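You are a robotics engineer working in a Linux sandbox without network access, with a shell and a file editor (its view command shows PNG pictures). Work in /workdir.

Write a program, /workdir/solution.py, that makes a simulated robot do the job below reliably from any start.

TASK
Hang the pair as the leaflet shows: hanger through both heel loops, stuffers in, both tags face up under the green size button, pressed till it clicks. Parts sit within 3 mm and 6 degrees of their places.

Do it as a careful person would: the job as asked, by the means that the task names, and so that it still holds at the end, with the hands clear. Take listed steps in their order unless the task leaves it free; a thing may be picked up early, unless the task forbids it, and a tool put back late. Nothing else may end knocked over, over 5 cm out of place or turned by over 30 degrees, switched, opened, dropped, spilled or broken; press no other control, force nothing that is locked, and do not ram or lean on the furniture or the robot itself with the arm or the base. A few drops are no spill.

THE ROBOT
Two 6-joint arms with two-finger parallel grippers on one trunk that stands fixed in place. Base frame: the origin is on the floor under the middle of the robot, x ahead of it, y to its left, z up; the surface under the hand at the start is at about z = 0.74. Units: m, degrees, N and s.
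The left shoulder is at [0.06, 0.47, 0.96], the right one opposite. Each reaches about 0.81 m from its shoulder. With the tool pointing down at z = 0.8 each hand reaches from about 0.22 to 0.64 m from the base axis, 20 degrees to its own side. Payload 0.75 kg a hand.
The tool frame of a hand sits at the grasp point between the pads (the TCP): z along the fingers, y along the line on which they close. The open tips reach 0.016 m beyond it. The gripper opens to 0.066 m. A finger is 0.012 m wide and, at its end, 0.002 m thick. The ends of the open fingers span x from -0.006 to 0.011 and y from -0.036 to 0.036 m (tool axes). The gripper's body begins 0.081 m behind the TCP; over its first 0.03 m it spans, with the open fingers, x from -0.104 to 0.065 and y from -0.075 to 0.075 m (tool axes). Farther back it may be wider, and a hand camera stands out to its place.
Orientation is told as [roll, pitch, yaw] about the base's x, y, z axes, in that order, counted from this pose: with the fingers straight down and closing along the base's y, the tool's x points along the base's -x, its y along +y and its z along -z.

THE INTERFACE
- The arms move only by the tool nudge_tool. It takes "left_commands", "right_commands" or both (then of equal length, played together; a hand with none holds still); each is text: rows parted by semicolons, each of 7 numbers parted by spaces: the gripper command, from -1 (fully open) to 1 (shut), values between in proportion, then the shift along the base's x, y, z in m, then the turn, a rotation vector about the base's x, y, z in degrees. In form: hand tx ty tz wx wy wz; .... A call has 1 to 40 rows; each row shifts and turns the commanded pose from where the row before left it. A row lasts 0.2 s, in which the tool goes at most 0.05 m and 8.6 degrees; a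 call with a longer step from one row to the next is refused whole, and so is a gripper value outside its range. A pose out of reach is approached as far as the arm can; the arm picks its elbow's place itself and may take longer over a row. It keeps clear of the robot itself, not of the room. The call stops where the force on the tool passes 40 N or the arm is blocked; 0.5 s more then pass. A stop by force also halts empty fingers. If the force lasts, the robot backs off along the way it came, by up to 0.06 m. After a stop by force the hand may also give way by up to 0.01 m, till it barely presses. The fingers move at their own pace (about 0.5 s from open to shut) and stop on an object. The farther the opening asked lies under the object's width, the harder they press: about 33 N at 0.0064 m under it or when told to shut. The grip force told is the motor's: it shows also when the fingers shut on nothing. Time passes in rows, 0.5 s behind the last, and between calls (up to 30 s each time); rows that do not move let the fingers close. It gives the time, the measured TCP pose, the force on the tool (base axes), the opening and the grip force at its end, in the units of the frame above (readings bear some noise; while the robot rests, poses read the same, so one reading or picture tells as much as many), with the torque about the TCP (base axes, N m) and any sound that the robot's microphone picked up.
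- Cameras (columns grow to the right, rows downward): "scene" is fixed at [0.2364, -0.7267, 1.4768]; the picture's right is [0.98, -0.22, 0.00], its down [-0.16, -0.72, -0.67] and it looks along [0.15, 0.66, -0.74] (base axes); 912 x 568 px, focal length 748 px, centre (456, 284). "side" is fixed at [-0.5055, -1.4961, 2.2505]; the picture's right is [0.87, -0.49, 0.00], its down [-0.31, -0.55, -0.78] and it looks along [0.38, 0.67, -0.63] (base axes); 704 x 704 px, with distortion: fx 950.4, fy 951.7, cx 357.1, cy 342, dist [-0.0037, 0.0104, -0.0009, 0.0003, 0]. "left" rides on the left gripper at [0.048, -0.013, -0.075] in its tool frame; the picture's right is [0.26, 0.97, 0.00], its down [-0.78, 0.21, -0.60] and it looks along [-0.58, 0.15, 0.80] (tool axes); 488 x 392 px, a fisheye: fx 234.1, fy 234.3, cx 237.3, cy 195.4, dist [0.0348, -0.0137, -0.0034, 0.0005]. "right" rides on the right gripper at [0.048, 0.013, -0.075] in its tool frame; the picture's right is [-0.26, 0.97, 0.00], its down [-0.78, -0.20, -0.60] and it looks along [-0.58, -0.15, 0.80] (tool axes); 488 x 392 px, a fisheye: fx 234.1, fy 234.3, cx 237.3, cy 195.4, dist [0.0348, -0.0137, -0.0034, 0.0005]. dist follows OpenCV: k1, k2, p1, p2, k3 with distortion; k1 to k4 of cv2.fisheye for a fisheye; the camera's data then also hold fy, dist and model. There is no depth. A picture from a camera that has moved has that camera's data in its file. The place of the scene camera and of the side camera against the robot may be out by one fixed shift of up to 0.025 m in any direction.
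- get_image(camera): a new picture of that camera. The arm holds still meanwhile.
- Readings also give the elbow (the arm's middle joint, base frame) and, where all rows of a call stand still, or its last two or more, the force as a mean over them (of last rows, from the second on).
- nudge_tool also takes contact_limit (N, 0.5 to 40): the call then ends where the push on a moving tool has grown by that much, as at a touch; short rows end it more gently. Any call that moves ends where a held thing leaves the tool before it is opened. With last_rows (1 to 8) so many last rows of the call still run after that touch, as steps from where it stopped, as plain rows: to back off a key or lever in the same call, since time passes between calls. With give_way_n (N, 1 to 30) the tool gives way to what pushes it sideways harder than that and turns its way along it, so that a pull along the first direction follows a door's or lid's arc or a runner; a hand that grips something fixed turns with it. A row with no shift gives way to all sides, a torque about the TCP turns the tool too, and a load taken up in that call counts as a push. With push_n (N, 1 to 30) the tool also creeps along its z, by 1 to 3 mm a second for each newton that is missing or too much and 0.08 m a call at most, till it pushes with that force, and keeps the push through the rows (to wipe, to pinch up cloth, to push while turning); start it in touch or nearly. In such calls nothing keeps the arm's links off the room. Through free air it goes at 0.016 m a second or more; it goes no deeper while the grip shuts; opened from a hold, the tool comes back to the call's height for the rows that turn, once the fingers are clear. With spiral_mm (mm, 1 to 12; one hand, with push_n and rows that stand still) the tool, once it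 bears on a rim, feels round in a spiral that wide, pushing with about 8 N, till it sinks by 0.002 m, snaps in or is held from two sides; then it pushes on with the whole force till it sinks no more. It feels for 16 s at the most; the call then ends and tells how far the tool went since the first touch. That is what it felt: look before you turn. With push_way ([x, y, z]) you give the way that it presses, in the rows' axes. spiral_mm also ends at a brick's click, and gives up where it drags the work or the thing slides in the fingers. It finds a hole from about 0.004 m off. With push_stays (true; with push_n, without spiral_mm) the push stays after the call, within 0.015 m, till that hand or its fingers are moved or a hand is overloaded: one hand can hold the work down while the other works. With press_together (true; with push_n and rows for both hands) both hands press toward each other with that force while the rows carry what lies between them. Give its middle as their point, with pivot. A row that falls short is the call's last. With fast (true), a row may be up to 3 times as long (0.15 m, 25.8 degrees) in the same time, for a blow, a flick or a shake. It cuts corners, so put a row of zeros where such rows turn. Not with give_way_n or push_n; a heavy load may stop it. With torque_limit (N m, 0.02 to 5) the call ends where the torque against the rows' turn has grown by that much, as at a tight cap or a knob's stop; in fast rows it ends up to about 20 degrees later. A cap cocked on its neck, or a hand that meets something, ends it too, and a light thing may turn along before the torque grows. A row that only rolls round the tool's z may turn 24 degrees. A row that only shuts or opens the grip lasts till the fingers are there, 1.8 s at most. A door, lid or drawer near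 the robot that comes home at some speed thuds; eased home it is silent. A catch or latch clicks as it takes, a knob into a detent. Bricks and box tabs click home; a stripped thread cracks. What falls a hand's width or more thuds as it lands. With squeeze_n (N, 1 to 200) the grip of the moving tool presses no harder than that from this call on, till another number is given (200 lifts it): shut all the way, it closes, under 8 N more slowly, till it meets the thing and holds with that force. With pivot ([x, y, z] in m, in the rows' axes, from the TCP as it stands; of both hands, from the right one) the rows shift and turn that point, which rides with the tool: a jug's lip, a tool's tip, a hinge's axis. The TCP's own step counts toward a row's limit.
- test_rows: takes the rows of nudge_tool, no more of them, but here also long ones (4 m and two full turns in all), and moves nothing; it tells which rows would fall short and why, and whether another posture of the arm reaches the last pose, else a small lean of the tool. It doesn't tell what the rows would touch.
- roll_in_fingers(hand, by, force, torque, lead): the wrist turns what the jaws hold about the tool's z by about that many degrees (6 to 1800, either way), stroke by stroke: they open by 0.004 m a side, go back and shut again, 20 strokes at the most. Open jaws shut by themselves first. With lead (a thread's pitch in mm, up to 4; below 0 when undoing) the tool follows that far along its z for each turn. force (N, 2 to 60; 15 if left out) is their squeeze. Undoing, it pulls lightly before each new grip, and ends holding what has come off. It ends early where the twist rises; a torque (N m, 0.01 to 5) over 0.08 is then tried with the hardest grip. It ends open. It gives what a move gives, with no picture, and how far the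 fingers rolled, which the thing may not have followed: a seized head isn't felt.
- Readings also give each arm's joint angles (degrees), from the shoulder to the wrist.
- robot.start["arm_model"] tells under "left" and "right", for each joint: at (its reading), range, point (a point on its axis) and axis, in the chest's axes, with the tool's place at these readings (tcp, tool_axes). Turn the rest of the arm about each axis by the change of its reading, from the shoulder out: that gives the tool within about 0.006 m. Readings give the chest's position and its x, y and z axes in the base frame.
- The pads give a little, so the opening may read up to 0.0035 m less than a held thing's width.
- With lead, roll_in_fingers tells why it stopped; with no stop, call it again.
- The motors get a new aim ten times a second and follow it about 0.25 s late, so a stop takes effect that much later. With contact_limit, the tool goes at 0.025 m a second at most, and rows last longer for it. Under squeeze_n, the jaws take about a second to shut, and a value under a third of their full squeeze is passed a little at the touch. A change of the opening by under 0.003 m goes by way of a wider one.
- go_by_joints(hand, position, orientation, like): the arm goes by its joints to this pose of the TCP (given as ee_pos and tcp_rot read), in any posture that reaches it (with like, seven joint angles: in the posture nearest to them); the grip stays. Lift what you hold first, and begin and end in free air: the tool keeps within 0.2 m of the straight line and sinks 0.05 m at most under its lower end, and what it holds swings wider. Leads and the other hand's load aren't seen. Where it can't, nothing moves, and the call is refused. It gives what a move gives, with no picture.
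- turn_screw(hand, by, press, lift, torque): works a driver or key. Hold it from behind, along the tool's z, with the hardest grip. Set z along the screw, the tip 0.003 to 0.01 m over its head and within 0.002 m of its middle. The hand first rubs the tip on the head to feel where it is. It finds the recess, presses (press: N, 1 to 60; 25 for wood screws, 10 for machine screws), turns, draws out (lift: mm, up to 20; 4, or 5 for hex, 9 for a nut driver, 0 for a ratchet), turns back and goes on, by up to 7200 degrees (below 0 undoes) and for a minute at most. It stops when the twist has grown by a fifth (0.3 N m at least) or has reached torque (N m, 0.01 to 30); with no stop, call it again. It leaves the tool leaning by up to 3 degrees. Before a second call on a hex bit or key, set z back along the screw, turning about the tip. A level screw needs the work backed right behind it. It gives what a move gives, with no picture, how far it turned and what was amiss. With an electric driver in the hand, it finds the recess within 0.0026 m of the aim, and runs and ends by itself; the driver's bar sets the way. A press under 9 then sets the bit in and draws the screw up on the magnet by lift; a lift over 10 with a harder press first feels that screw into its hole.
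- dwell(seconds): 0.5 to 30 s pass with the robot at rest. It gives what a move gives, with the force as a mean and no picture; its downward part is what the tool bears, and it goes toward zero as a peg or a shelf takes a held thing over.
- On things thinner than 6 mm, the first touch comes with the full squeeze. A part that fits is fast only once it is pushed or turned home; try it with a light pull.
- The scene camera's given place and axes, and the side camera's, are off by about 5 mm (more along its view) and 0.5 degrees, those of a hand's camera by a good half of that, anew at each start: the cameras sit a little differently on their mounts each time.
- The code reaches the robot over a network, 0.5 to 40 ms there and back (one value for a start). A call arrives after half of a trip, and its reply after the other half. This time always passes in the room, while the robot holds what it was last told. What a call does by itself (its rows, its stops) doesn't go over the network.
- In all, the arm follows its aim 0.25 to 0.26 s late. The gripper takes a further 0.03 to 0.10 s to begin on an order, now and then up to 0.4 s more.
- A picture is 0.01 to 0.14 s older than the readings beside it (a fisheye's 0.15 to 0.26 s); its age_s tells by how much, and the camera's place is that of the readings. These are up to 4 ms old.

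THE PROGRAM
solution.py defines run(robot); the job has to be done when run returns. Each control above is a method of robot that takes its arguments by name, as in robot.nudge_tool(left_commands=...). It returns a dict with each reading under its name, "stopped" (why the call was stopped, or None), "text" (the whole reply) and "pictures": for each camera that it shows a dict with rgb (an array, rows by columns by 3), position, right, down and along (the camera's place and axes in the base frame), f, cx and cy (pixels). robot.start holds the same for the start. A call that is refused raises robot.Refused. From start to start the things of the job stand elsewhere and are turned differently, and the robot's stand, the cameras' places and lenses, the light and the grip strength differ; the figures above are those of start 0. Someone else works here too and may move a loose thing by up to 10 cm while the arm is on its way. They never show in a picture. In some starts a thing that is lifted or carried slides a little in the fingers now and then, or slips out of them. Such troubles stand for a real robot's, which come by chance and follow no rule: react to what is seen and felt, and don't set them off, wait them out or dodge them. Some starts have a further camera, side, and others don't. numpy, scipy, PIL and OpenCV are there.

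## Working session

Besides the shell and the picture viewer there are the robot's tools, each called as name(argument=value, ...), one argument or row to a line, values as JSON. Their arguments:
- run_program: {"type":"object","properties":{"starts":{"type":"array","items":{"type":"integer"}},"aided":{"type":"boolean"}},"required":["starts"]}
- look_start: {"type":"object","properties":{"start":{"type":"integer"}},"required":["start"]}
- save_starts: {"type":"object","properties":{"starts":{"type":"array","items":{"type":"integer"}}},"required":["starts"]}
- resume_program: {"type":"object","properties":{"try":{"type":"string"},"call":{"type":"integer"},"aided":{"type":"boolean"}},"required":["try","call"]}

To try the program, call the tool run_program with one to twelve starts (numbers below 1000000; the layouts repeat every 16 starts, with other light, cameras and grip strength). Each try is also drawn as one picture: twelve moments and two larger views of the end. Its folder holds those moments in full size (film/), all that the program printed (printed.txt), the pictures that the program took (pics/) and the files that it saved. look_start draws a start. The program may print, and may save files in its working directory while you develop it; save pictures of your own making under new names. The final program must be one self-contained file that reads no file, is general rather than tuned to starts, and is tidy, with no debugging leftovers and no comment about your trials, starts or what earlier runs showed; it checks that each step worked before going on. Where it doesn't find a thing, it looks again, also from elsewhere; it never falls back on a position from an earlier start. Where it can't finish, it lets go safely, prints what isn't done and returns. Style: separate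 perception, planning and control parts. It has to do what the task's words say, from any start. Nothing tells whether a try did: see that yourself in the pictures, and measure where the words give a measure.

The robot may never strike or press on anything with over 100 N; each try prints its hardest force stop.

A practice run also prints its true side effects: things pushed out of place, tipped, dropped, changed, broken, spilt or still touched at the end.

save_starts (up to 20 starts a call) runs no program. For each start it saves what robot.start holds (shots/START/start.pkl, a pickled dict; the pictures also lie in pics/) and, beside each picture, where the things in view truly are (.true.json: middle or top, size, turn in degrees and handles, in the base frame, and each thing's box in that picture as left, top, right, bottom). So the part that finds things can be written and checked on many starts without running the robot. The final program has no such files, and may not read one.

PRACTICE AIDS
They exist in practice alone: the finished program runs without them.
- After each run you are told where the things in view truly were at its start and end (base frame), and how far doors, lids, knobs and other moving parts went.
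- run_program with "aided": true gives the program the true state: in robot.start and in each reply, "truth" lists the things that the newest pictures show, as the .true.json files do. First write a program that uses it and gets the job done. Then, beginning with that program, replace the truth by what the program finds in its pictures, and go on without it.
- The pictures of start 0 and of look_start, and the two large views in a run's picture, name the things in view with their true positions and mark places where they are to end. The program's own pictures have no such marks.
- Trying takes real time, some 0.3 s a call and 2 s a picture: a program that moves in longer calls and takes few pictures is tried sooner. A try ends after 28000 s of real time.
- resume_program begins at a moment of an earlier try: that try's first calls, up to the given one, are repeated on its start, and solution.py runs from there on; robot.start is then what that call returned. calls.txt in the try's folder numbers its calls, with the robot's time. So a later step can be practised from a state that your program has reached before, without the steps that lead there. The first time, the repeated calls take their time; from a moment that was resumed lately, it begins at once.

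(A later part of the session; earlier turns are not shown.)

run_program(
  starts=[0],
  aided=true,
)

```text
start 0: the program ran to its end; ended at 28 s after 31 calls; force stops 0; side effects: none; picture: runs/003_start0/film.png
truly, at the start (base frame, m): studded hanger middle [0.297, 0.316, 0.771], turned -97.0 degrees; kraft tag middle [0.294, 0.216, 0.763], turned -97.0 degrees; barcode tag middle [0.285, 0.152, 0.763], turned -97.0 degrees; light blue trainer middle [0.358, -0.362, 0.782], turned 13.0 degrees; pulp stuffer middle [0.355, -0.174, 0.772], turned 108.0 degrees; light blue trainer middle [0.47, 0.087, 0.782], turned 1.0 degrees; pulp stuffer middle [0.251, -0.248, 0.772], turned -116.0 degrees; green size button middle [0.201, 0.334, 0.748], turned -103.0 degrees; shoe strap middle [0.47, 0.096, 0.802], turned to -0.0 degrees (shut 0.0, open 110.0); yellow size button middle [0.42, 0.22, 0.748], turned -90.0 degrees; tag rest middle [0.298, 0.251, 0.751], turned -97.0 degrees; red size button middle [0.46, 0.28, 0.748], turned -90.0 degrees; shoe strap middle [0.356, -0.353, 0.802], turned to -0.0 degrees (shut 0.0, open 110.0); leaflet middle [0.714, -0.053, 0.873], turned -82.0 degrees
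truly, at the end (base frame, m): studded hanger middle [0.297, 0.316, 0.771], turned -97.0 degrees; kraft tag middle [0.294, 0.216, 0.763], turned -97.0 degrees; barcode tag middle [0.285, 0.152, 0.763], turned -97.0 degrees; light blue trainer middle [0.358, -0.362, 0.782], turned 13.0 degrees; pulp stuffer middle [0.355, -0.174, 0.772], turned 108.0 degrees; light blue trainer middle [0.47, 0.087, 0.782], turned 1.0 degrees; pulp stuffer middle [0.251, -0.248, 0.772], turned -116.0 degrees; green size button middle [0.201, 0.334, 0.748], turned -103.0 degrees; shoe strap middle [0.356, -0.353, 0.802], turned to -0.0 degrees (shut 0.0, open 110.0); leaflet middle [0.714, -0.053, 0.873], turned -82.0 degrees; shoe strap middle [0.47, 0.096, 0.802], turned to -0.0 degrees (shut 0.0, open 110.0); tag rest middle [0.298, 0.251, 0.751], turned -97.0 degrees; red size button middle [0.46, 0.28, 0.748], turned -90.0 degrees; yellow size button middle [0.42, 0.22, 0.748], turned -90.0 degrees; ball of twine middle [0.77, -0.46, 0.775], turned -90.0 degrees
truly, parts that move: shoe strap turns from 0 (shut) to 110 (open) degrees: -0 at the start, -0 to -0 on the way, -0 at the end; shoe strap turns from 0 (shut) to 110 (open) degrees: -0 at the start, -0 to -0 on the way, -0 at the end; shoe strap turns from 0 (shut) to 110 (open) degrees: -0 at the start, -0 to -0 on the way, -0 at the end
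'clock', 'left_ee_pos', 'left_tcp_rot', 'left_contact_force', 'left_moment', 'left_finger_gap', 'left_gripper_force', 'left_joint angles', 'left_elbow', 'right_ee_pos', 'right_tcp_rot', 'right_contact_force', 'right_moment', 'right_finger_gap', 'right_gripper_force', 'right_joint angles', 'right_elbow', "right joints allow a turn about the tool's z of", 'chest position', 'chest axes', 'truth', 'pictures'] []
taken
['stopped', 'text', 'taken', 'truth', 'pictures']
move left t=4.0 to [0.3  0.4  1.05] err mm [ 3.3 -2.8  4.3] deg [-0.8  0.2 -0.1] F [10.7, -5.0, 4.1] gap 0.0661 
move right t=5.1 to [ 0.3 -0.2  1. ] err mm [-1.2  1.2 -3.2] deg [-0.6  0.5  0. ] F [7.1, 10.0, 1.7] gap 0.0659 
move right t=6.2 to [ 0.3 -0.2  1. ] err mm [-1.2  1.1 -3.2] deg [-0.6  0.5  0. ] F [8.3, 9.3, 1.0] gap 0.0659 
move right t=7.3 to [ 0.3 -0.2  1. ] err mm [-1.2  1.  -3.2] deg [-0.6  0.5  0. ] F [7.8, 8.3, 1.5] gap 0.0659 
leaf_m right t=10.3 to [ 0.7218 -0.2055  0.9889] err mm [-110.5    0.6    1.1] deg [-0.3  5.8 -4.4] F [-11.9, -5.1, -1.2] gap 0.0659 
leaf_m right t=11.1 to [ 0.7079 -0.1065  0.9889] err mm [-97.8 -93.7   0.1] deg [-0.1  5.8 -4.4] F [-5.6, -4.0, 0.5] gap 0.0659 
leaf_m right t=11.8 to [ 0.694  -0.0075  0.9889] err mm [ -87.5 -185.1   -0.3] deg [-0.2  5.9 -4.4] F [-3.9, -1.9, 1.3] gap 0.0659 
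leaf_m right t=12.5 to [0.6801 0.0915 0.9889] err mm [ -74.9 -281.5   -0.9] deg [-0.2  5.9 -4.4] F [-3.9, -2.7, 2.6] gap 0.0659 
leaf_m right t=15.5 to [ 0.6809 -0.2113  0.9322] err mm [ -77.3 -277.4  -10.3] deg [ 0.2  7.  -4.4] F [16.6, -1.5, 1.4] gap 0.0659 
leaf_m right t=17.0 to [ 0.667  -0.1123  0.9322] err mm [ -77.1 -280.4  -15.4] deg [-0.1  7.4 -4.2] F [24.0, 3.1, 0.7] gap 0.0659 
leaf_m right t=18.5 to [ 0.6531 -0.0132  0.9322] err mm [ -78.7 -280.2   -2. ] deg [-0.1  5.9 -4.2] F [-19.0, -6.6, -3.6] gap 0.0659 
leaf_m right t=20.1 to [0.6392 0.0858 0.9322] err mm [ -78.8 -280.3   -1.1] deg [-0.2  5.8 -4.2] F [-21.9, -13.0, -5.1] gap 0.0659 
leaf_m right t=23.0 to [ 0.64   -0.217   0.8755] err mm [ -78.1 -275.9   -4.1] deg [ 0.3  6.2 -4.1] F [12.9, 0.4, 1.8] gap 0.0659 
leaf_m right t=24.5 to [ 0.6261 -0.118   0.8755] err mm [ -79.6 -278.9  -12.6] deg [-0.1  7.2 -4.3] F [17.2, 1.4, -3.8] gap 0.0659 
leaf_m right t=26.0 to [ 0.6122 -0.019   0.8755] err mm [ -79.7 -280.4   -1.7] deg [-0.2  5.9 -4.3] F [-14.4, -5.7, -2.0] gap 0.0659 
leaf_m right t=27.6 to [0.5983 0.0801 0.8755] err mm [ -79.2 -279.7   -0.9] deg [-0.2  5.7 -4.3] F [-16.6, -11.3, -0.2] gap 0.0659
```

```bash
cd /workdir; ls -R runs/003_start0 | head -80; head -30 runs/003_start0/printed.txt | cut -c1-400; head -20 runs/003_start0/calls.txt | cut -c1-200
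```

```text
runs/003_start0:
calls.txt
film
film.png
log.pkl
pics
printed.txt
solution.py

runs/003_start0/film:
00_0s.png
01_5s.png
02_5s.png
03_10s.png
04_10s.png
05_15s.png
06_15s.png
07_23s.png
08_23s.png
09_28s.png
10_28s.png
11_28s.png

runs/003_start0/pics:
000_left.json
000_left.png
000_right.json
000_right.png
000_scene.json
000_scene.png
000_side.json
000_side.png
002_right.json
002_right.png
010_right.json
010_right.png
012_right.json
012_right.png
014_right.json
014_right.png
016_right.json
016_right.png
019_right.json
019_right.png
021_right.json
021_right.png
023_right.json
023_right.png
025_right.json
025_right.png
028_right.json
028_right.png
030_right.json
030_right.png
032_right.json
032_right.png
034_right.json
034_right.png
035_scene.json
035_scene.png
/workdir/runs/003_start0
move right t=1.5 to [ 0.3 -0.2  1. ] err mm [-1.2  2.2 -2.7] deg [-0.6  0.5  0. ] F [10.2, 12.3, 3.3] gap 0.0659 
clock: 1.5
left_ee_pos: [0.3342, 0.1179, 0.985]
left_tcp_rot: [0.6, 0.4, -0.1]
left_contact_force: [1.5, -1.8, 0.4]
left_moment: [0.24, 0.12, -0.02]
left_finger_gap: 0.0661
left_gripper_force: 0.1
left_joint angles: [52.1, 18.5, 0.0, 79.3, -0.1, 83.0, 52.0]
left_elbow: [0.1531, 0.3488, 1.2254]
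right_ee_pos: [0.2988, -0.1978, 0.9973]
right_tcp_rot: [-1.1, 0.8, 0.0]
right_contact_force: [10.2, 12.3, 3.3]
right_moment: [-0.21, 0.22, -0.06]
right_finger_gap: 0.0659
right_gripper_force: 0.0
right_joint angles: [48.8, 2.6, 0.0, 98.9, -0.1, 79.9, 48.7]
right_elbow: [0.1098, -0.4131, 1.2594]
right joints allow a turn about the tool's z of: [120.0, -220.0]
chest position: [-0.0, -0.0002, 0.9601]
chest axes: [[1.0, 0.0, 0.0], [0.0, 1.0, 0.0], [0.0, 0.0, 1.0]]
['stopped', 'text', 'clock', 'left_ee_pos', 'left_tcp_rot', 'left_contact_force', 'left_moment', 'left_finger_gap', 'left_gripper_force', 'left_joint angles', 'left_elbow', 'right_ee_pos', 'right_tcp_rot', 'right_contact_force', 'right_moment', 'right_finger_gap', 'right_gripper_force', 'right_joint angles', 'right_elbow', "right joints allow a turn about the tool's z of", 'chest position', 'chest
taken
['stopped', 'text', 'taken', 'truth', 'pictures']
move left t=4.0 to [0.3  0.4  1.05] err mm [ 3.3 -2.8  4.3] deg [-0.8  0.2 -0.1] F [10.7, -5.0, 4.1] gap 0.0661 
move right t=5.1 to [ 0.3 -0.2  1. ] err mm [-1.2  1.2 -3.2] deg [-0.6  0.5  0. ] F [7.1, 10.0, 1.7] gap 0.0659 
move right t=6.2 to [ 0.3 -0.2  1. ] err mm [-1.2  1.1 -3.2] deg [-0.6  0.5  0. ] F [8.3, 9.3, 1.0] gap 0.0659 
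move right t=7.3 to [ 0.3 -0.2  1. ] err mm [-1.2  1.  -3.2] deg [-0.6  0.5  0. ] F [7.8, 8.3, 1.5] gap 0.0659 
leaf_m right t=10.3 to [ 0.7218 -0.2055  0.9889] err mm [-110.5    0.6    1.1] deg [-0.3  5.8 -4.4] F [-11.9, -5.1, -1.2] gap 0.0659 
1 1.5 s nudge_tool
2 1.5 s get_image
3 4.0 s nudge_tool
4 5.1 s nudge_tool
5 6.2 s nudge_tool
6 7.3 s nudge_tool
7 10.3 s nudge_tool
8 10.3 s get_image
9 11.1 s nudge_tool
10 11.1 s get_image
11 11.8 s nudge_tool
12 11.8 s get_image
13 12.5 s nudge_tool
14 12.5 s get_image
15 15.5 s nudge_tool
16 15.5 s get_image
17 17.0 s nudge_tool
18 17.0 s get_image
19 18.5 s nudge_tool
20 18.5 s get_image
```

```bash
cd /workdir; cat > dev/exlib.py <<'EOF'
import numpy as np, pickle, os, time, math, cv2
from scipy.spatial.transform import Rotation as Rot
R0=np.diag([-1.,1.,-1.])
def rpy2R(rpy): return Rot.from_euler('xyz',rpy,degrees=True).as_matrix()@R0
def R2rpy(R): return Rot.from_matrix(R@R0).as_euler('xyz',degrees=True)
def Rz(a): c,s=math.cos(math.radians(a)),math.sin(math.radians(a)); return np.array([[c,-s,0],[s,c,0],[0,0,1.]])
def Ry(a): c,s=math.cos(math.radians(a)),math.sin(math.radians(a)); return np.array([[c,0,s],[0,1,0],[-s,0,c]])
def Rx(a): c,s=math.cos(math.radians(a)),math.sin(math.radians(a)); return np.array([[1,0,0],[0,c,-s],[0,s,c]])
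def orth(M):
    u,_,v=np.linalg.svd(M); return u@v
CAM={'left':(np.array([0.048,-0.013,-0.075]),orth(np.array([[0.26,0.97,0],[-0.78,0.21,-0.60],[-0.58,0.15,0.80]]).T)),
     'right':(np.array([0.048,0.013,-0.075]),orth(np.array([[-0.26,0.97,0],[-0.78,-0.20,-0.60],[-0.58,-0.15,0.80]]).T))}
SG={'left':-1,'right':1}
LT=0.1997
def shoulder(h): return np.array([0.06,-0.47*SG[h],0.96])
def fk(h,q):
    s=SG[h]; A=Rz(s*q[0])@Ry(q[1]); B=A@Ry(q[2]); R=B@Rz(s*q[3])@Ry(q[4])@Rz(s*q[5])
    return shoulder(h)+A@[0.06,0,0.3]+B[:,2]*0.3+R[:,2]*LT,R
def ik(h,p,R,maxr=0.597):
    s=SG[h]; W=p-LT*R[:,2]-shoulder(h); d=np.linalg.norm(W); L1=math.hypot(.06,.3); L2=.3
    if d>maxr or d<0.12: return None
    psi=math.degrees(math.atan2(W[1],W[0])); r=math.hypot(W[0],W[1])
    bend=math.degrees(math.acos((d*d-L1*L1-L2*L2)/(2*L1*L2)))
    up=math.degrees(math.atan2(r,W[2])-math.acos((d*d+L1*L1-L2*L2)/(2*L1*d)))
    off=math.degrees(math.atan2(.06,.3)); j2=up-off; j4=bend+off
    M=(Rz(psi)@Ry(j2+j4)).T@R
    b=math.degrees(math.acos(np.clip(M[2,2],-1,1))); a=math.degrees(math.atan2(M[1,2],M[0,2])); c=math.degrees(math.atan2(M[2,1],-M[2,0]))
    q=np.array([s*psi,j2,j4,s*a,b,s*c])
    if not(-100<j2<66 and j4<170 and abs(a)<110 and 12<b<122 and abs(c)<171): return None
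    return q
def q6(j): return np.array([j[0],j[1],j[3],j[4],j[5],j[6]])
def project(c,P):
    P=np.atleast_2d(P); X=(P-np.array(c['position']))@np.array([c['right'],c['down'],c['along']]).T
    m=c.get('model')
    if m=='fisheye':
        r=np.hypot(X[:,0],X[:,1])+1e-12; t=np.arctan2(r,X[:,2]); k=c['dist']; td=t*(1+k[0]*t**2+k[1]*t**4+k[2]*t**6+k[3]*t**8)
        x=X[:,0]/r*td; y=X[:,1]/r*td
    else:
        x=X[:,0]/X[:,2]; y=X[:,1]/X[:,2]
        if m=='radial':
            k=c['dist']; r2=x*x+y*y; g=1+k[0]*r2+k[1]*r2*r2+k[4]*r2**3
            x,y=x*g+2*k[2]*x*y+k[3]*(r2+2*x*x),y*g+k[2]*(r2+2*y*y)+2*k[3]*x*y
    return np.c_[c['f']*x+c['cx'],c.get('fy',c['f'])*y+c['cy']]
def rays(c,uv):
    uv=np.atleast_2d(uv).astype(float); x=(uv[:,0]-c['cx'])/c['f']; y=(uv[:,1]-c['cy'])/c.get('fy',c['f'])
    if c.get('model')=='fisheye':
        td=np.hypot(x,y)+1e-12; t=td.copy(); k=c['dist']
        for _ in range(8): t=td/(1+k[0]*t**2+k[1]*t**4+k[2]*t**6+k[3]*t**8)
        d=np.c_[x/td*np.sin(t),y/td*np.sin(t),np.cos(t)]
    else:
        d=np.c_[x,y,np.ones(len(x))]; d/=np.linalg.norm(d,axis=1)[:,None]
    return d@np.array([c['right'],c['down'],c['along']])
def onplane(c,uv,z):
    d=rays(c,uv); o=np.array(c['position']); return o+d*((z-o[2])/d[:,2])[:,None]
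class Ex:
    def __init__(s,robot):
        s.r=robot; s.last=robot.start; s.log=[]
        s.cmd={h:[np.array(robot.start[h+'_ee_pos']),rpy2R(robot.start[h+'_tcp_rot'])] for h in('left','right')}
        s.grip={'left':-1,'right':-1}
        s.rec('start',robot.start)
    def rec(s,tag,rep,**kw):
        d={k:v for k,v in rep.items()}
        d['tag']=tag; d['cmd']={h:[s.cmd[h][0].copy(),s.cmd[h][1].copy()] for h in s.cmd}; d.update(kw)
        s.log.append(d)
    def save(s): pickle.dump(s.log,open('log.pkl','wb'))
    def pose(s,h): return np.array(s.last[h+'_ee_pos']),rpy2R(s.last[h+'_tcp_rot'])
    def path(s,h,poses,still=0,tag='move',**kw):
        rows=[]; p0,Ra=s.cmd[h]
        for p,R in poses:
            rows.append('%.3f '%s.grip[h]+' '.join('%.6f'%v for v in np.r_[p-p0,Rot.from_matrix(R@Ra.T).as_rotvec(degrees=True)])); p0,Ra=p,R
        rows+=['%.3f 0 0 0 0 0 0'%s.grip[h]]*still
        for i in range(0,len(rows),40):
            s.last=s.r.nudge_tool(**{h+'_commands':'; '.join(rows[i:i+40])},**kw)
        s.cmd[h]=[p0,Ra]
        s.rec(tag,s.last,hand=h)
        q,Q=s.pose(h)
        print(tag,h,'t=%.1f'%s.last['clock'],'to',np.round(p0,4),'err mm',np.round((q-p0)*1e3,1),'deg',np.round(Rot.from_matrix(Q@Ra.T).as_rotvec(degrees=True),1),'F',s.last[h+'_contact_force'],'gap',s.last[h+'_finger_gap'],s.last['stopped'] or '')
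        return s.last
    def move(s,h,p,R=None,grip=None,step=0.03,astep=8,**kw):
        p0,Ra=s.cmd[h]
        if R is None: R=Ra
        if grip is not None: s.grip[h]=grip
        d=np.array(p)-p0; w=Rot.from_matrix(R@Ra.T).as_rotvec(degrees=True)
        n=int(max(1,math.ceil(np.linalg.norm(d)/step),math.ceil(np.linalg.norm(w)/astep)))
        return s.path(h,[(p0+d*k/n,Rot.from_rotvec(w*k/n,degrees=True).as_matrix()@Ra) for k in range(1,n+1)],**kw)
    def jposes(s,h,qa,qb):
        for n in range(1,200):
            P=[fk(h,qa+(qb-qa)*k/n) for k in range(n+1)]
            if all(np.linalg.norm(a[0]-b[0])<0.035 and Rot.from_matrix(a[1]@b[1].T).magnitude()<0.135 for a,b in zip(P,P[1:])): return P[1:]
    def jmove(s,h,p,R,lift=None,back=None,**kw):
        pts=[s.cmd[h]]
        if lift:
            for pp,RR in (s.cmd[h],(p,R)):
                u=pp.copy(); u[2]=max(u[2],lift)
                d=shoulder(h)-u; d[2]=0; d/=np.linalg.norm(d)
                for k in range(30):
                    if ik(h,u,RR) is not None: break
                    u=u+d*0.005
                if ik(h,u,RR) is not None: pts.append((u,RR))
        pts.append((p,R))
        Q=[ik(h,a,b,0.605) for a,b in pts]; poses=[]
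        for a,b in zip(Q,Q[1:]): poses+=s.jposes(h,a,b)
        return s.path(h,poses,**kw)
    def pic(s,cam,tag='pic'):
        r=s.r.get_image(camera=cam); 
        d=dict(s.last); d.update(r); s.rec(tag,d,cam=cam); return r
    def view(s,h,target,dist,dirv,off=(0,-0.2),zmin=0.77,ok=None):
        """pose with camera at target - dist*dirv"""
        c,Rc=CAM[h]; v=Rc@np.array([off[0],off[1],1.]); v/=np.linalg.norm(v)
        dirv=np.array(dirv,float); dirv/=np.linalg.norm(dirv)
        B=Rot.align_vectors([dirv],[v])[0].as_matrix(); best=None; qc=ik(h,*s.cmd[h],0.605)
        for a in range(0,360,10):
            R=Rot.from_rotvec(dirv*a,degrees=True).as_matrix()@B
            p=np.array(target)-dirv*dist-R@c
            q=ik(h,p,R)
            if q is None: continue
            pts=p+np.array([[0,.04,.016],[0,-.04,.016],[-.104,.04,-.081],[-.104,-.04,-.081],[.065,.03,-.075],[.065,-.03,-.075],[0,.075,-.081],[0,-.075,-.081]])@R.T
            if pts[:,2].min()<zmin or (ok and not ok(pts)): continue
            cost=100*(1+R[2,2])+0.2*np.abs(q-qc).sum()
            if best is None or cost<best[0]: best=(cost,p,R)
        return best
    def look(s,h,target,dist,dirv,tag='look',lift=None,**kw):
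        b=s.view(h,target,dist,dirv,**kw)
        if b is None: print('no view',tag,h,target,dirv); return None
        s.jmove(h,b[1],b[2],lift=lift,still=1,tag=tag+'_m')
        return s.pic(h,tag)
EOF
cat > dev/t1.py <<'EOF'
import sys; sys.path.insert(0,'dev')
from exlib import *
for i in range(16):
    d=pickle.load(open(f'shots/{i}/start.pkl','rb'))
    out=[]
    for cn in ('scene','side'):
        c=d['pictures'][cn]; im=c['rgb'].astype(float)
        m=((im[...,2]>1.9*im[...,0])&(im[...,2]>1.25*im[...,1])&(im[...,1]>1.2*im[...,0])&(im[...,2]>35)).astype(np.uint8)
        n,l,st,ce=cv2.connectedComponentsWithStats(m)
        P=onplane(c,ce,0.77); good=[k for k in range(1,n) if 0.2<P[k,0]<0.5 and abs(P[k,1])<0.25]
        if good:
            k=max(good,key=lambda k:st[k,4]); out.append((np.round(P[k,:2],3),st[k,4]))
    e=[]
    for h in ('left','right'):
        q=q6(d['arm_model'][h]['at']); p,R=fk(h,q); e.append(np.round((p-d[h+'_ee_pos'])*1e3,1)); e.append(np.round(ik(h,p,R)-q,2).any())
        c=d['pictures'][h]; R=rpy2R(d[h+'_tcp_rot']); e.append(np.round(R.T@(c['position']-np.array(d[h+'_ee_pos']))*1e3,1))
    print(i,out,*e)
EOF
python3 dev/t1.py
```

```text
0 [(array([ 0.291, -0.069]), np.int32(849))] [ 0.1 -0.5  0. ] False [ 48.6 -11.9 -74.5] [ 0.   0.4 -0. ] False [ 48.   12.8 -75.7]
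1 [(array([ 0.36 , -0.062]), np.int32(98)), (array([ 0.336, -0.051]), np.int32(285))] [ 0.1 -0.3  0.1] False [ 48.2 -11.7 -74.6] [0.2 0.4 0.1] False [ 47.9  12.6 -75.6]
2 [(array([ 0.498, -0.096]), np.int32(1185)), (array([ 0.487, -0.093]), np.int32(662))] [ 0.  -0.1 -0. ] False [ 48.8 -13.4 -74.4] [ 0.3  0.5 -0.1] False [ 48.5  13.2 -75.5]
3 [(array([ 0.33 , -0.172]), np.int32(540)), (array([ 0.35 , -0.149]), np.int32(309))] [ 0.2 -0.3 -0.2] False [ 47.5 -12.3 -74.7] [0.4 0.1 0.3] False [ 48.1  12.  -75.7]
4 [(array([ 0.322, -0.148]), np.int32(662)), (array([ 0.323, -0.177]), np.int32(543))] [ 0.1 -0.5 -0.1] False [ 47.2 -13.4 -74.8] [ 0.3  0.5 -0.1] False [ 48.5  12.4 -75.5]
5 [(array([ 0.432, -0.004]), np.int32(868)), (array([0.451, 0.002]), np.int32(196))] [ 0.2 -0.1 -0. ] False [ 48.5 -13.6 -74.3] [ 0.1  0.4 -0.1] False [ 48.7  13.4 -75.8]
6 [(array([ 0.314, -0.103]), np.int32(210)), (array([ 0.296, -0.088]), np.int32(649))] [ 0.1 -0.4 -0.2] False [ 49.2 -12.8 -74.2] [0.3 0.7 0. ] False [ 47.9  13.5 -75.7]
7 [(array([0.335, 0.062]), np.int32(526)), (array([0.299, 0.071]), np.int32(5))] [ 0.3 -0.2 -0.1] False [ 47.2 -13.4 -74.2] [ 0.3  0.3 -0.4] False [ 48.4  12.3 -75.8]
8 [(array([ 0.282, -0.066]), np.int32(865)), (array([ 0.306, -0.055]), np.int32(168))] [ 0.2 -0.2  0.1] False [ 47.9 -11.8 -74.6] [ 0.3  0.4 -0.1] False [ 47.8  12.4 -75.7]
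9 [(array([ 0.399, -0.038]), np.int32(128)), (array([ 0.373, -0.041]), np.int32(666))] [ 0.4 -0.5 -0.2] False [ 47.8 -14.2 -74.2] [ 0.2  0.4 -0.1] False [ 49.   12.8 -76. ]
10 [(array([ 0.407, -0.034]), np.int32(357)), (array([ 0.389, -0.035]), np.int32(474))] [ 0.1 -0.2 -0.1] False [ 47.6 -13.4 -73.6] [0.4 0.4 0. ] False [ 48.6  12.8 -75.7]
11 [(array([ 0.368, -0.119]), np.int32(673)), (array([ 0.357, -0.105]), np.int32(1004))] [ 0.2 -0.2 -0.2] False [ 48.9 -12.2 -74.1] [ 0.2  0.3 -0.3] False [ 47.6  12.7 -75.6]
12 [(array([ 0.387, -0.211]), np.int32(516)), (array([ 0.406, -0.204]), np.int32(393))] [ 0.  -0.2 -0.1] False [ 48.7 -11.6 -74.4] [0.3 0.4 0. ] False [ 47.6  12.6 -75.9]
13 [(array([ 0.387, -0.123]), np.int32(205)), (array([ 0.415, -0.093]), np.int32(475))] [ 0.3 -0.4 -0.2] False [ 48.9 -12.1 -74.5] [0.6 0.1 0. ] False [ 47.3  13.1 -75.8]
14 [(array([ 0.39 , -0.173]), np.int32(1034)), (array([ 0.391, -0.172]), np.int32(537))] [ 0.3 -0.3  0.1] False [ 49.2 -12.5 -74.5] [ 0.2  0.3 -0.1] False [ 47.8  12.8 -75.4]
15 [(array([ 0.421, -0.042]), np.int32(726)), (array([ 0.41 , -0.057]), np.int32(640))] [ 0.2 -0.3 -0.1] False [ 47.8 -13.7 -74.3] [ 0.2  0.5 -0.1] False [ 48.9  13.  -75.7]
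```

```bash
cd /workdir; cat > dev/e2.py <<'EOF'
def sph(az,el):
    az,el=math.radians(az),math.radians(el); return np.array([math.cos(el)*math.cos(az),math.cos(el)*math.sin(az),-math.sin(el)])
def run(robot):
    e=Ex(robot)
    try:
        e.jmove('left',np.array([0.3,0.5,1.05]),rpy2R([0,0,0]))
        yaw=8.0; Z=Rz(yaw)
        c=np.array([0.714,-0.053,0.873]); n=Z@np.array([-0.81,0,0.59])
        ok=lambda P:((P-c)@n).min()>0.035
        for h,us in (('right',(-0.15,-0.05)),('left',(0.15,0.05))):
            for v in (0.07,-0.01,-0.09):
                for u in us:
                    t=c+Z@np.array([v*0.59,u,v*0.81])
                    for dist in (0.13,0.15,0.17,0.2):
                        if e.look(h,t,dist,-n,tag='leaf',off=(0,-0.3),zmin=0.85,ok=ok): break
            e.jmove(h,np.array([0.3,-0.45*SG[h],1.05]),rpy2R([0,0,0]))
        e.pic('scene')
    finally:
        e.save()
EOF
cat dev/exlib.py dev/e2.py > solution.py
```

```text
(no output)
```

run_program(
  starts=[0],
  aided=true,
)

```text
start 0: the program ran to its end; ended at 36 s after 24 calls; force stops 0; side effects: none; picture: runs/004_start0/film.png
truly, at the start (base frame, m): studded hanger middle [0.297, 0.316, 0.771], turned -97.0 degrees; kraft tag middle [0.294, 0.216, 0.763], turned -97.0 degrees; barcode tag middle [0.285, 0.152, 0.763], turned -97.0 degrees; light blue trainer middle [0.358, -0.362, 0.782], turned 13.0 degrees; pulp stuffer middle [0.355, -0.174, 0.772], turned 108.0 degrees; light blue trainer middle [0.47, 0.087, 0.782], turned 1.0 degrees; pulp stuffer middle [0.251, -0.248, 0.772], turned -116.0 degrees; green size button middle [0.201, 0.334, 0.748], turned -103.0 degrees; shoe strap middle [0.47, 0.096, 0.802], turned to -0.0 degrees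 (shut 0.0, open 110.0); yellow size button middle [0.42, 0.22, 0.748], turned -90.0 degrees; tag rest middle [0.298, 0.251, 0.751], turned -97.0 degrees; red size button middle [0.46, 0.28, 0.748], turned -90.0 degrees; shoe strap middle [0.356, -0.353, 0.802], turned to -0.0 degrees (shut 0.0, open 110.0); leaflet middle [0.714, -0.053, 0.873], turned -82.0 degrees
truly, at the end (base frame, m): studded hanger middle [0.297, 0.316, 0.771], turned -97.0 degrees; kraft tag middle [0.294, 0.216, 0.763], turned -97.0 degrees; barcode tag middle [0.285, 0.152, 0.763], turned -97.0 degrees; light blue trainer middle [0.358, -0.362, 0.782], turned 13.0 degrees; pulp stuffer middle [0.355, -0.174, 0.772], turned 108.0 degrees; light blue trainer middle [0.47, 0.087, 0.782], turned 1.0 degrees; pulp stuffer middle [0.251, -0.248, 0.772], turned -116.0 degrees; shoe strap middle [0.356, -0.353, 0.802], turned to -0.0 degrees (shut 0.0, open 110.0); tag rest middle [0.298, 0.251, 0.751], turned -97.0 degrees
truly, parts that move: shoe strap turns from 0 (shut) to 110 (open) degrees: -0 at the start, -0 to -0 on the way, -0 at the end; shoe strap turns from 0 (shut) to 110 (open) degrees: -0 at the start, -0 to -0 on the way, -0 at the end; shoe strap turns from 0 (shut) to 110 (open) degrees: -0 at the start, -0 to -0 on the way, -0 at the end
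32] err mm [ -6.   -2.3 -20.2] deg [0.  2.3 0.8] F [18.8, 12.1, -3.9] gap 0.0659 
no view leaf right [ 0.66837542 -0.1099035   0.8001    ] [ 0.80211714  0.11273021 -0.59      ]
no view leaf right [ 0.66837542 -0.1099035   0.8001    ] [ 0.80211714  0.11273021 -0.59      ]
no view leaf right [ 0.66837542 -0.1099035   0.8001    ] [ 0.80211714  0.11273021 -0.59      ]
leaf_m right t=16.4 to [ 0.5909 -0.1262  0.8827] err mm [-4.4 -4.7 -2.8] deg [0.2 0.4 0.3] F [-17.7, -14.5, -0.1] gap 0.0659 
move right t=20.1 to [ 0.3  -0.45  1.05] err mm [ 3.  -0.2  2.6] deg [0.8 0.1 0.1] F [11.6, 2.6, 4.4] gap 0.0659 
no view leaf left [0.73402211 0.10128806 0.9297    ] [ 0.80211714  0.11273021 -0.59      ]
leaf_m left t=24.5 to [0.6863 0.114  0.9734] err mm [-1.   0.8 -3. ] deg [ 0.4 -0.   0.6] F [-14.4, 10.0, 0.0] gap 0.0661 
no view leaf left [0.74793942 0.00226125 0.9297    ] [ 0.80211714  0.11273021 -0.59      ]
no view leaf left [0.74793942 0.00226125 0.9297    ] [ 0.80211714  0.11273021 -0.59      ]
no view leaf left [0.74793942 0.00226125 0.9297    ] [ 0.80211714  0.11273021 -0.59      ]
no view leaf left [0.74793942 0.00226125 0.9297    ] [ 0.80211714  0.11273021 -0.59      ]
no view leaf left [0.68728145 0.09471909 0.8649    ] [ 0.80211714  0.11273021 -0.59      ]
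leaf_m left t=26.0 to [0.6454 0.1014 0.9155] err mm [ 1.  -0.1  3.6] deg [-0.7 -0.5  0.2] F [2.1, -1.3, 4.0] gap 0.0661 
no view leaf left [ 0.70119876 -0.00430772  0.8649    ] [ 0.80211714  0.11273021 -0.59      ]
leaf_m left t=28.5 to [0.6469 0.0092 0.8999] err mm [-0.   2.3 -5.2] deg [1.4 0.2 1. ] F [-17.1, 19.1, 4.2] gap 0.0661 
no view leaf left [0.6405408  0.08815012 0.8001    ] [ 0.80211714  0.11273021 -0.59      ]
no view leaf left [0.6405408  0.08815012 0.8001    ] [ 0.80211714  0.11273021 -0.59      ]
no view leaf left [0.6405408  0.08815012 0.8001    ] [ 0.80211714  0.11273021 -0.59      ]
leaf_m left t=31.4 to [0.5602 0.0862 0.8816] err mm [ -4.    1.1 -22. ] deg [ 1.1  1.1 -0.4] F [15.9, -15.8, -5.2] gap 0.0661 
no view leaf left [ 0.65445811 -0.01087669  0.8001    ] [ 0.80211714  0.11273021 -0.59      ]
no view leaf left [ 0.65445811 -0.01087669  0.8001    ] [ 0.80211714  0.11273021 -0.59      ]
no view leaf left [ 0.65445811 -0.01087669  0.8001    ] [ 0.80211714  0.11273021 -0.59      ]
no view leaf left [ 0.65445811 -0.01087669  0.8001    ] [ 0.80211714  0.11273021 -0.59      ]
move left t=35.5 to [0.3  0.45 1.05] err mm [ 3.7 -1.4  3.4] deg [-0.6 -0.1  0.2] F [9.8, -2.5, 4.0] gap 0.0661
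```

```bash
cd /workdir; grep -v "no view" runs/004_start0/printed.txt | cut -c1-170; cat > dev/mont.py <<'EOF'
import sys,pickle,cv2,numpy as np
def pics(run,tag=None):
    L=pickle.load(open(f'runs/{run}/log.pkl','rb'))
    return [(d,d['pictures'][d['cam']]) for d in L if 'cam' in d and (tag is None or d['tag'].startswith(tag))]
def montage(ims,cols,name,scale=1.0,labels=None,bgr=False):
    ims=[cv2.resize(i,None,fx=scale,fy=scale,interpolation=cv2.INTER_CUBIC) if scale!=1 else i.copy() for i in ims]
    H=max(i.shape[0] for i in ims); W=max(i.shape[1] for i in ims); rows=-(-len(ims)//cols)
    M=np.zeros((rows*H,cols*W,3),np.uint8)
    for k,i in enumerate(ims):
        if i.ndim==2: i=np.dstack([i]*3)
        M[k//cols*H:k//cols*H+i.shape[0],k%cols*W:k%cols*W+i.shape[1]]=i
        cv2.putText(M,str(labels[k] if labels else k),(k%cols*W+3,k//cols*H+16),0,0.5,(255,255,0),1,cv2.LINE_AA)
    cv2.imwrite(name,M if bgr else M[...,::-1])
if __name__=='__main__':
    P=pics(sys.argv[1],sys.argv[2]); montage([p['rgb'] for d,p in P],int(sys.argv[3]),'v/m.png',float(sys.argv[4]) if len(sys.argv)>4 else 1)
EOF
python3 dev/mont.py 004_start0 leaf 4
```

```text
move left t=3.7 to [0.3  0.5  1.05] err mm [ 4.6 -2.   4.2] deg [-1.2  0.3 -0.1] F [11.3, 0.1, 3.4] gap 0.0661 
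leaf_m right t=7.9 to [ 0.7336 -0.2209  0.9737] err mm [-4.6 -0.2 -6.2] deg [ 0.1  0.7 -0.1] F [-30.3, -8.5, -4.0] gap 0.0659 
leaf_m right t=9.2 to [ 0.7158 -0.1243  0.968 ] err mm [-1.7 -2.3 -1.2] deg [-0.4 -0.2 -0.2] F [-3.9, -3.0, 3.9] gap 0.0659 
leaf_m right t=12.0 to [ 0.6916 -0.2131  0.9181] err mm [ -4.2   0.8 -27.8] deg [0.4 2.1 0.5] F [31.4, 14.3, -2.7] gap 0.0659 
leaf_m right t=13.3 to [ 0.6768 -0.1208  0.9156] err mm [-2.1 -3.1 -4.1] deg [0.4 0.2 0.2] F [7.4, 2.7, 4.3] gap 0.0659 
leaf_m right t=15.0 to [ 0.6047 -0.2216  0.8832] err mm [ -6.   -2.3 -20.2] deg [0.  2.3 0.8] F [18.8, 12.1, -3.9] gap 0.0659 
leaf_m right t=16.4 to [ 0.5909 -0.1262  0.8827] err mm [-4.4 -4.7 -2.8] deg [0.2 0.4 0.3] F [-17.7, -14.5, -0.1] gap 0.0659 
move right t=20.1 to [ 0.3  -0.45  1.05] err mm [ 3.  -0.2  2.6] deg [0.8 0.1 0.1] F [11.6, 2.6, 4.4] gap 0.0659 
leaf_m left t=24.5 to [0.6863 0.114  0.9734] err mm [-1.   0.8 -3. ] deg [ 0.4 -0.   0.6] F [-14.4, 10.0, 0.0] gap 0.0661 
leaf_m left t=26.0 to [0.6454 0.1014 0.9155] err mm [ 1.  -0.1  3.6] deg [-0.7 -0.5  0.2] F [2.1, -1.3, 4.0] gap 0.0661 
leaf_m left t=28.5 to [0.6469 0.0092 0.8999] err mm [-0.   2.3 -5.2] deg [1.4 0.2 1. ] F [-17.1, 19.1, 4.2] gap 0.0661 
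leaf_m left t=31.4 to [0.5602 0.0862 0.8816] err mm [ -4.    1.1 -22. ] deg [ 1.1  1.1 -0.4] F [15.9, -15.8, -5.2] gap 0.0661 
move left t=35.5 to [0.3  0.45 1.05] err mm [ 3.7 -1.4  3.4] deg [-0.6 -0.1  0.2] F [9.8, -2.5, 4.0] gap 0.0661 
```

View /workdir/v/m.png

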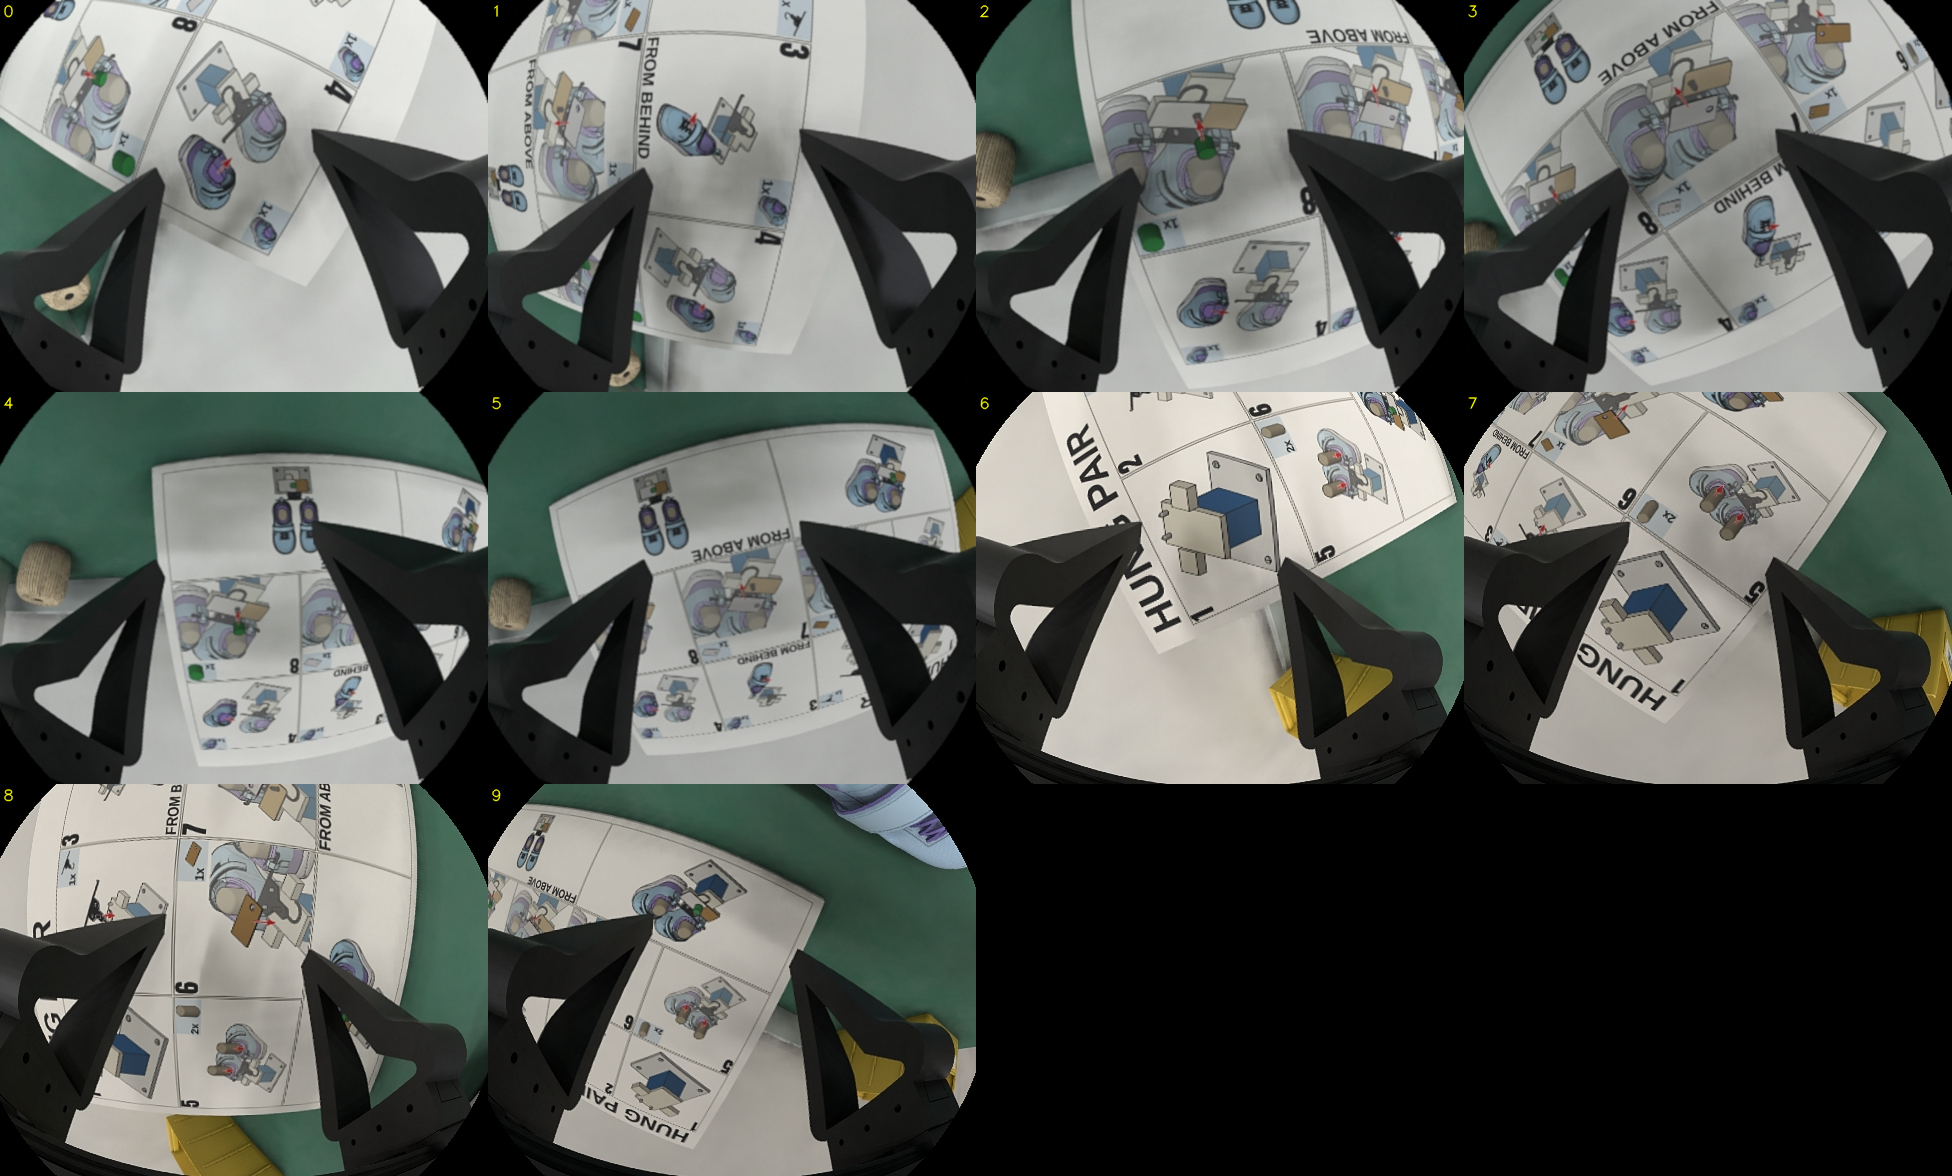

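```bash
cd /workdir; cat > dev/e3.py <<'EOF'
def sph(az,el):
    az,el=math.radians(az),math.radians(el); return np.array([math.cos(el)*math.cos(az),math.cos(el)*math.sin(az),-math.sin(el)])
def run(robot):
    e=Ex(robot)
    def tour(h,t,views,tag,zmin,lift):
        for az,el,d in views:
            for dd in (0,0.02,0.04):
                if e.view(h,t,d+dd,sph(az,el),off=(0,-0.35),zmin=zmin) is not None:
                    e.look(h,t,d+dd,sph(az,el),tag=tag,off=(0,-0.35),zmin=zmin,lift=lift); break
    try:
        e.jmove('right',np.array([0.3,-0.5,1.05]),rpy2R([0,0,0]))
        tour('left',[0.297,0.316,0.77],[(0,90,.11),(0,60,.11),(-60,55,.11),(-120,55,.11),(180,55,.11),(90,55,.11),(-90,35,.12),(180,35,.12),(90,35,.12)],'hanger',0.795,0.86)
        tour('left',[0.29,0.184,0.763],[(0,90,.11),(0,60,.11),(-90,55,.11),(180,50,.11),(180,30,.13),(-90,30,.13)],'tags',0.795,0.86)
        tour('left',[0.201,0.334,0.75],[(180,70,.12)],'button',0.79,0.88)
        tour('left',[0.42,0.22,0.75],[(0,90,.11),(0,50,.11)],'button',0.775,0.88)
        e.jmove('left',np.array([0.3,0.1,0.95]),rpy2R([0,0,0]))
        tour('left',[0.3,-0.065,0.80],[(0,90,.13),(-90,60,.13),(-45,45,.14),(-135,45,.14),(-90,30,.14)],'jig',0.84,0.9)
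        e.jmove('left',np.array([0.3,0.45,1.05]),rpy2R([0,0,0]))
        tour('right',[0.3,-0.065,0.80],[(0,90,.13),(90,60,.13),(45,45,.14),(0,55,.14),(135,45,.14),(180,45,.14),(180,25,.14)],'jig',0.835,0.9)
    finally:
        e.save()
EOF
cat dev/exlib.py dev/e3.py > solution.py
```

```text
(no output)
```

run_program(
  starts=[0],
)

```text
start 0: the program ran to its end; ended at 129 s after 62 calls; force stops 0; side effects: none; picture: runs/005_start0/film.png
truly, at the start (base frame, m): studded hanger middle [0.297, 0.316, 0.771], turned -97.0 degrees; kraft tag middle [0.294, 0.216, 0.763], turned -97.0 degrees; barcode tag middle [0.285, 0.152, 0.763], turned -97.0 degrees; light blue trainer middle [0.358, -0.362, 0.782], turned 13.0 degrees; pulp stuffer middle [0.355, -0.174, 0.772], turned 108.0 degrees; light blue trainer middle [0.47, 0.087, 0.782], turned 1.0 degrees; pulp stuffer middle [0.251, -0.248, 0.772], turned -116.0 degrees; green size button middle [0.201, 0.334, 0.748], turned -103.0 degrees; shoe strap middle [0.47, 0.096, 0.802], turned to -0.0 degrees (shut 0.0, open 110.0); yellow size button middle [0.42, 0.22, 0.748], turned -90.0 degrees; tag rest middle [0.298, 0.251, 0.751], turned -97.0 degrees; red size button middle [0.46, 0.28, 0.748], turned -90.0 degrees; shoe strap middle [0.356, -0.353, 0.802], turned to -0.0 degrees (shut 0.0, open 110.0); leaflet middle [0.714, -0.053, 0.873], turned -82.0 degrees
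truly, at the end (base frame, m): studded hanger middle [0.297, 0.316, 0.771], turned -97.0 degrees; kraft tag middle [0.294, 0.216, 0.763], turned -97.0 degrees; barcode tag middle [0.285, 0.152, 0.763], turned -97.0 degrees; light blue trainer middle [0.358, -0.362, 0.782], turned 13.0 degrees; pulp stuffer middle [0.355, -0.174, 0.772], turned 108.0 degrees; light blue trainer middle [0.47, 0.087, 0.782], turned 1.0 degrees; pulp stuffer middle [0.251, -0.248, 0.772], turned -116.0 degrees; green size button middle [0.201, 0.334, 0.748], turned -103.0 degrees; shoe strap middle [0.47, 0.096, 0.802], turned to -0.0 degrees (shut 0.0, open 110.0); shoe strap middle [0.356, -0.353, 0.802], turned to -0.0 degrees (shut 0.0, open 110.0); tag rest middle [0.298, 0.251, 0.751], turned -97.0 degrees; leaflet middle [0.714, -0.053, 0.873], turned -82.0 degrees
truly, parts that move: shoe strap turns from 0 (shut) to 110 (open) degrees: -0 at the start, -0 to -0 on the way, -0 at the end; shoe strap turns from 0 (shut) to 110 (open) degrees: -0 at the start, -0 to -0 on the way, -0 at the end; shoe strap turns from 0 (shut) to 110 (open) degrees: -0 at the start, -0 to -0 on the way, -0 at the end
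13 ] err mm [0.5 0.5 8.7] deg [-0.8 -0.4 -0.1] F [2.2, -1.5, 5.8] gap 0.0661 
tags_m left t=58.3 to [0.2941 0.1888 0.8128] err mm [ 0.4 -0.3  7.4] deg [-0.5  1.2 -0.6] F [1.8, -0.9, 4.8] gap 0.0661 
tags_m left t=62.5 to [0.299  0.1809 0.8123] err mm [1.8 0.9 8. ] deg [ 1.6  0.5 -0.5] F [1.5, -0.8, 5.6] gap 0.0661 
tags_m left t=64.6 to [0.3327 0.1798 0.8161] err mm [-2.1  1.3  6.4] deg [ 1.5  1.1 -0.7] F [-7.9, 6.1, 4.2] gap 0.0661 
tags_m left t=68.8 to [0.2922 0.2266 0.8163] err mm [-0.3 -1.4 10.2] deg [-0.4  1.1 -1.3] F [1.1, -1.6, 6.8] gap 0.0661 
button_m left t=73.1 to [0.1959 0.333  0.8089] err mm [ 1.4 -2.7 22.1] deg [1.  0.5 0.1] F [2.3, -0.6, 6.6] gap 0.0661 
button_m left t=76.5 to [0.3957 0.2257 0.7936] err mm [ 0.4 -1.3 19.1] deg [1.4 0.3 0.5] F [1.2, -2.2, 4.8] gap 0.0661 
button_m left t=83.6 to [0.411  0.2226 0.7993] err mm [ 1.1 -1.8 19.1] deg [-0.7 -0.4 -0.4] F [1.4, -1.1, 6.4] gap 0.0661 
move left t=86.0 to [0.3  0.1  0.95] err mm [ 1.5  2.3 -1. ] deg [1.4 0.5 0.2] F [0.5, -1.1, -7.4] gap 0.0661 
jig_m left t=88.3 to [ 0.3171 -0.0468  0.8636] err mm [ 3.4  0.4 16.5] deg [ 0.4 -0.9  0.5] F [2.5, -3.6, 4.7] gap 0.0661 
jig_m left t=92.6 to [ 0.3125 -0.052   0.8659] err mm [2.7 1.3 6.8] deg [0.7 1.6 0.2] F [8.0, -11.0, 1.1] gap 0.0661 
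jig_m left t=95.2 to [ 0.2886 -0.0475  0.8553] err mm [ 2.4  0.4 16.7] deg [-0.7  0.5 -0.5] F [1.5, -3.0, 5.8] gap 0.0661 
jig_m left t=99.7 to [ 0.3178 -0.0538  0.8552] err mm [ 1.  -1.1 15.9] deg [ 1.2  1.2 -0.5] F [2.3, -3.7, 5.5] gap 0.0661 
jig_m left t=102.9 to [ 0.3065 -0.0134  0.8577] err mm [-0.5 -2.5 18.5] deg [-0.1  1.2 -1.3] F [1.1, -1.8, 4.3] gap 0.0661 
move left t=107.4 to [0.3  0.45 1.05] err mm [ 4.6 -4.4 15.6] deg [-1.4  0.3 -0.6] F [10.4, -1.0, 3.6] gap 0.0661 
jig_m right t=112.5 to [ 0.3179 -0.0477  0.8635] err mm [ 0.9 -1.7  5.8] deg [ 0.5  0.5 -0.4] F [4.7, 5.0, 5.3] gap 0.0659 
jig_m right t=115.1 to [ 0.3083 -0.0764  0.8668] err mm [-2.  -1.3  1.7] deg [-0.   1.4  0.4] F [5.1, 7.3, 4.9] gap 0.0659 
jig_m right t=117.8 to [ 0.2909 -0.086   0.8544] err mm [ 0.1 -1.7  6.6] deg [0.8 0.3 0.3] F [2.0, 3.2, 6.8] gap 0.0659 
jig_m right t=120.6 to [ 0.2893 -0.0702  0.8578] err mm [-0.2 -1.7  6.5] deg [ 0.5 -0.4  0.2] F [2.9, 3.9, 6.6] gap 0.0659 
jig_m right t=126.3 to [ 0.3144 -0.0792  0.8555] err mm [-1.7 -1.6  6.4] deg [-0.9  1.2  0.7] F [2.3, 3.6, 6.4] gap 0.0659 
jig_m right t=129.2 to [ 0.3202 -0.0661  0.8555] err mm [-0.3 -2.5  5.1] deg [-1.5  0.6  0.6] F [3.5, 4.0, 5.8] gap 0.0659
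```

```bash
cd /workdir; ls runs; python3 dev/mont.py 005_start0 hanger 3 1.3
```

```text
002_start5
003_start0
004_start0
005_start0
```

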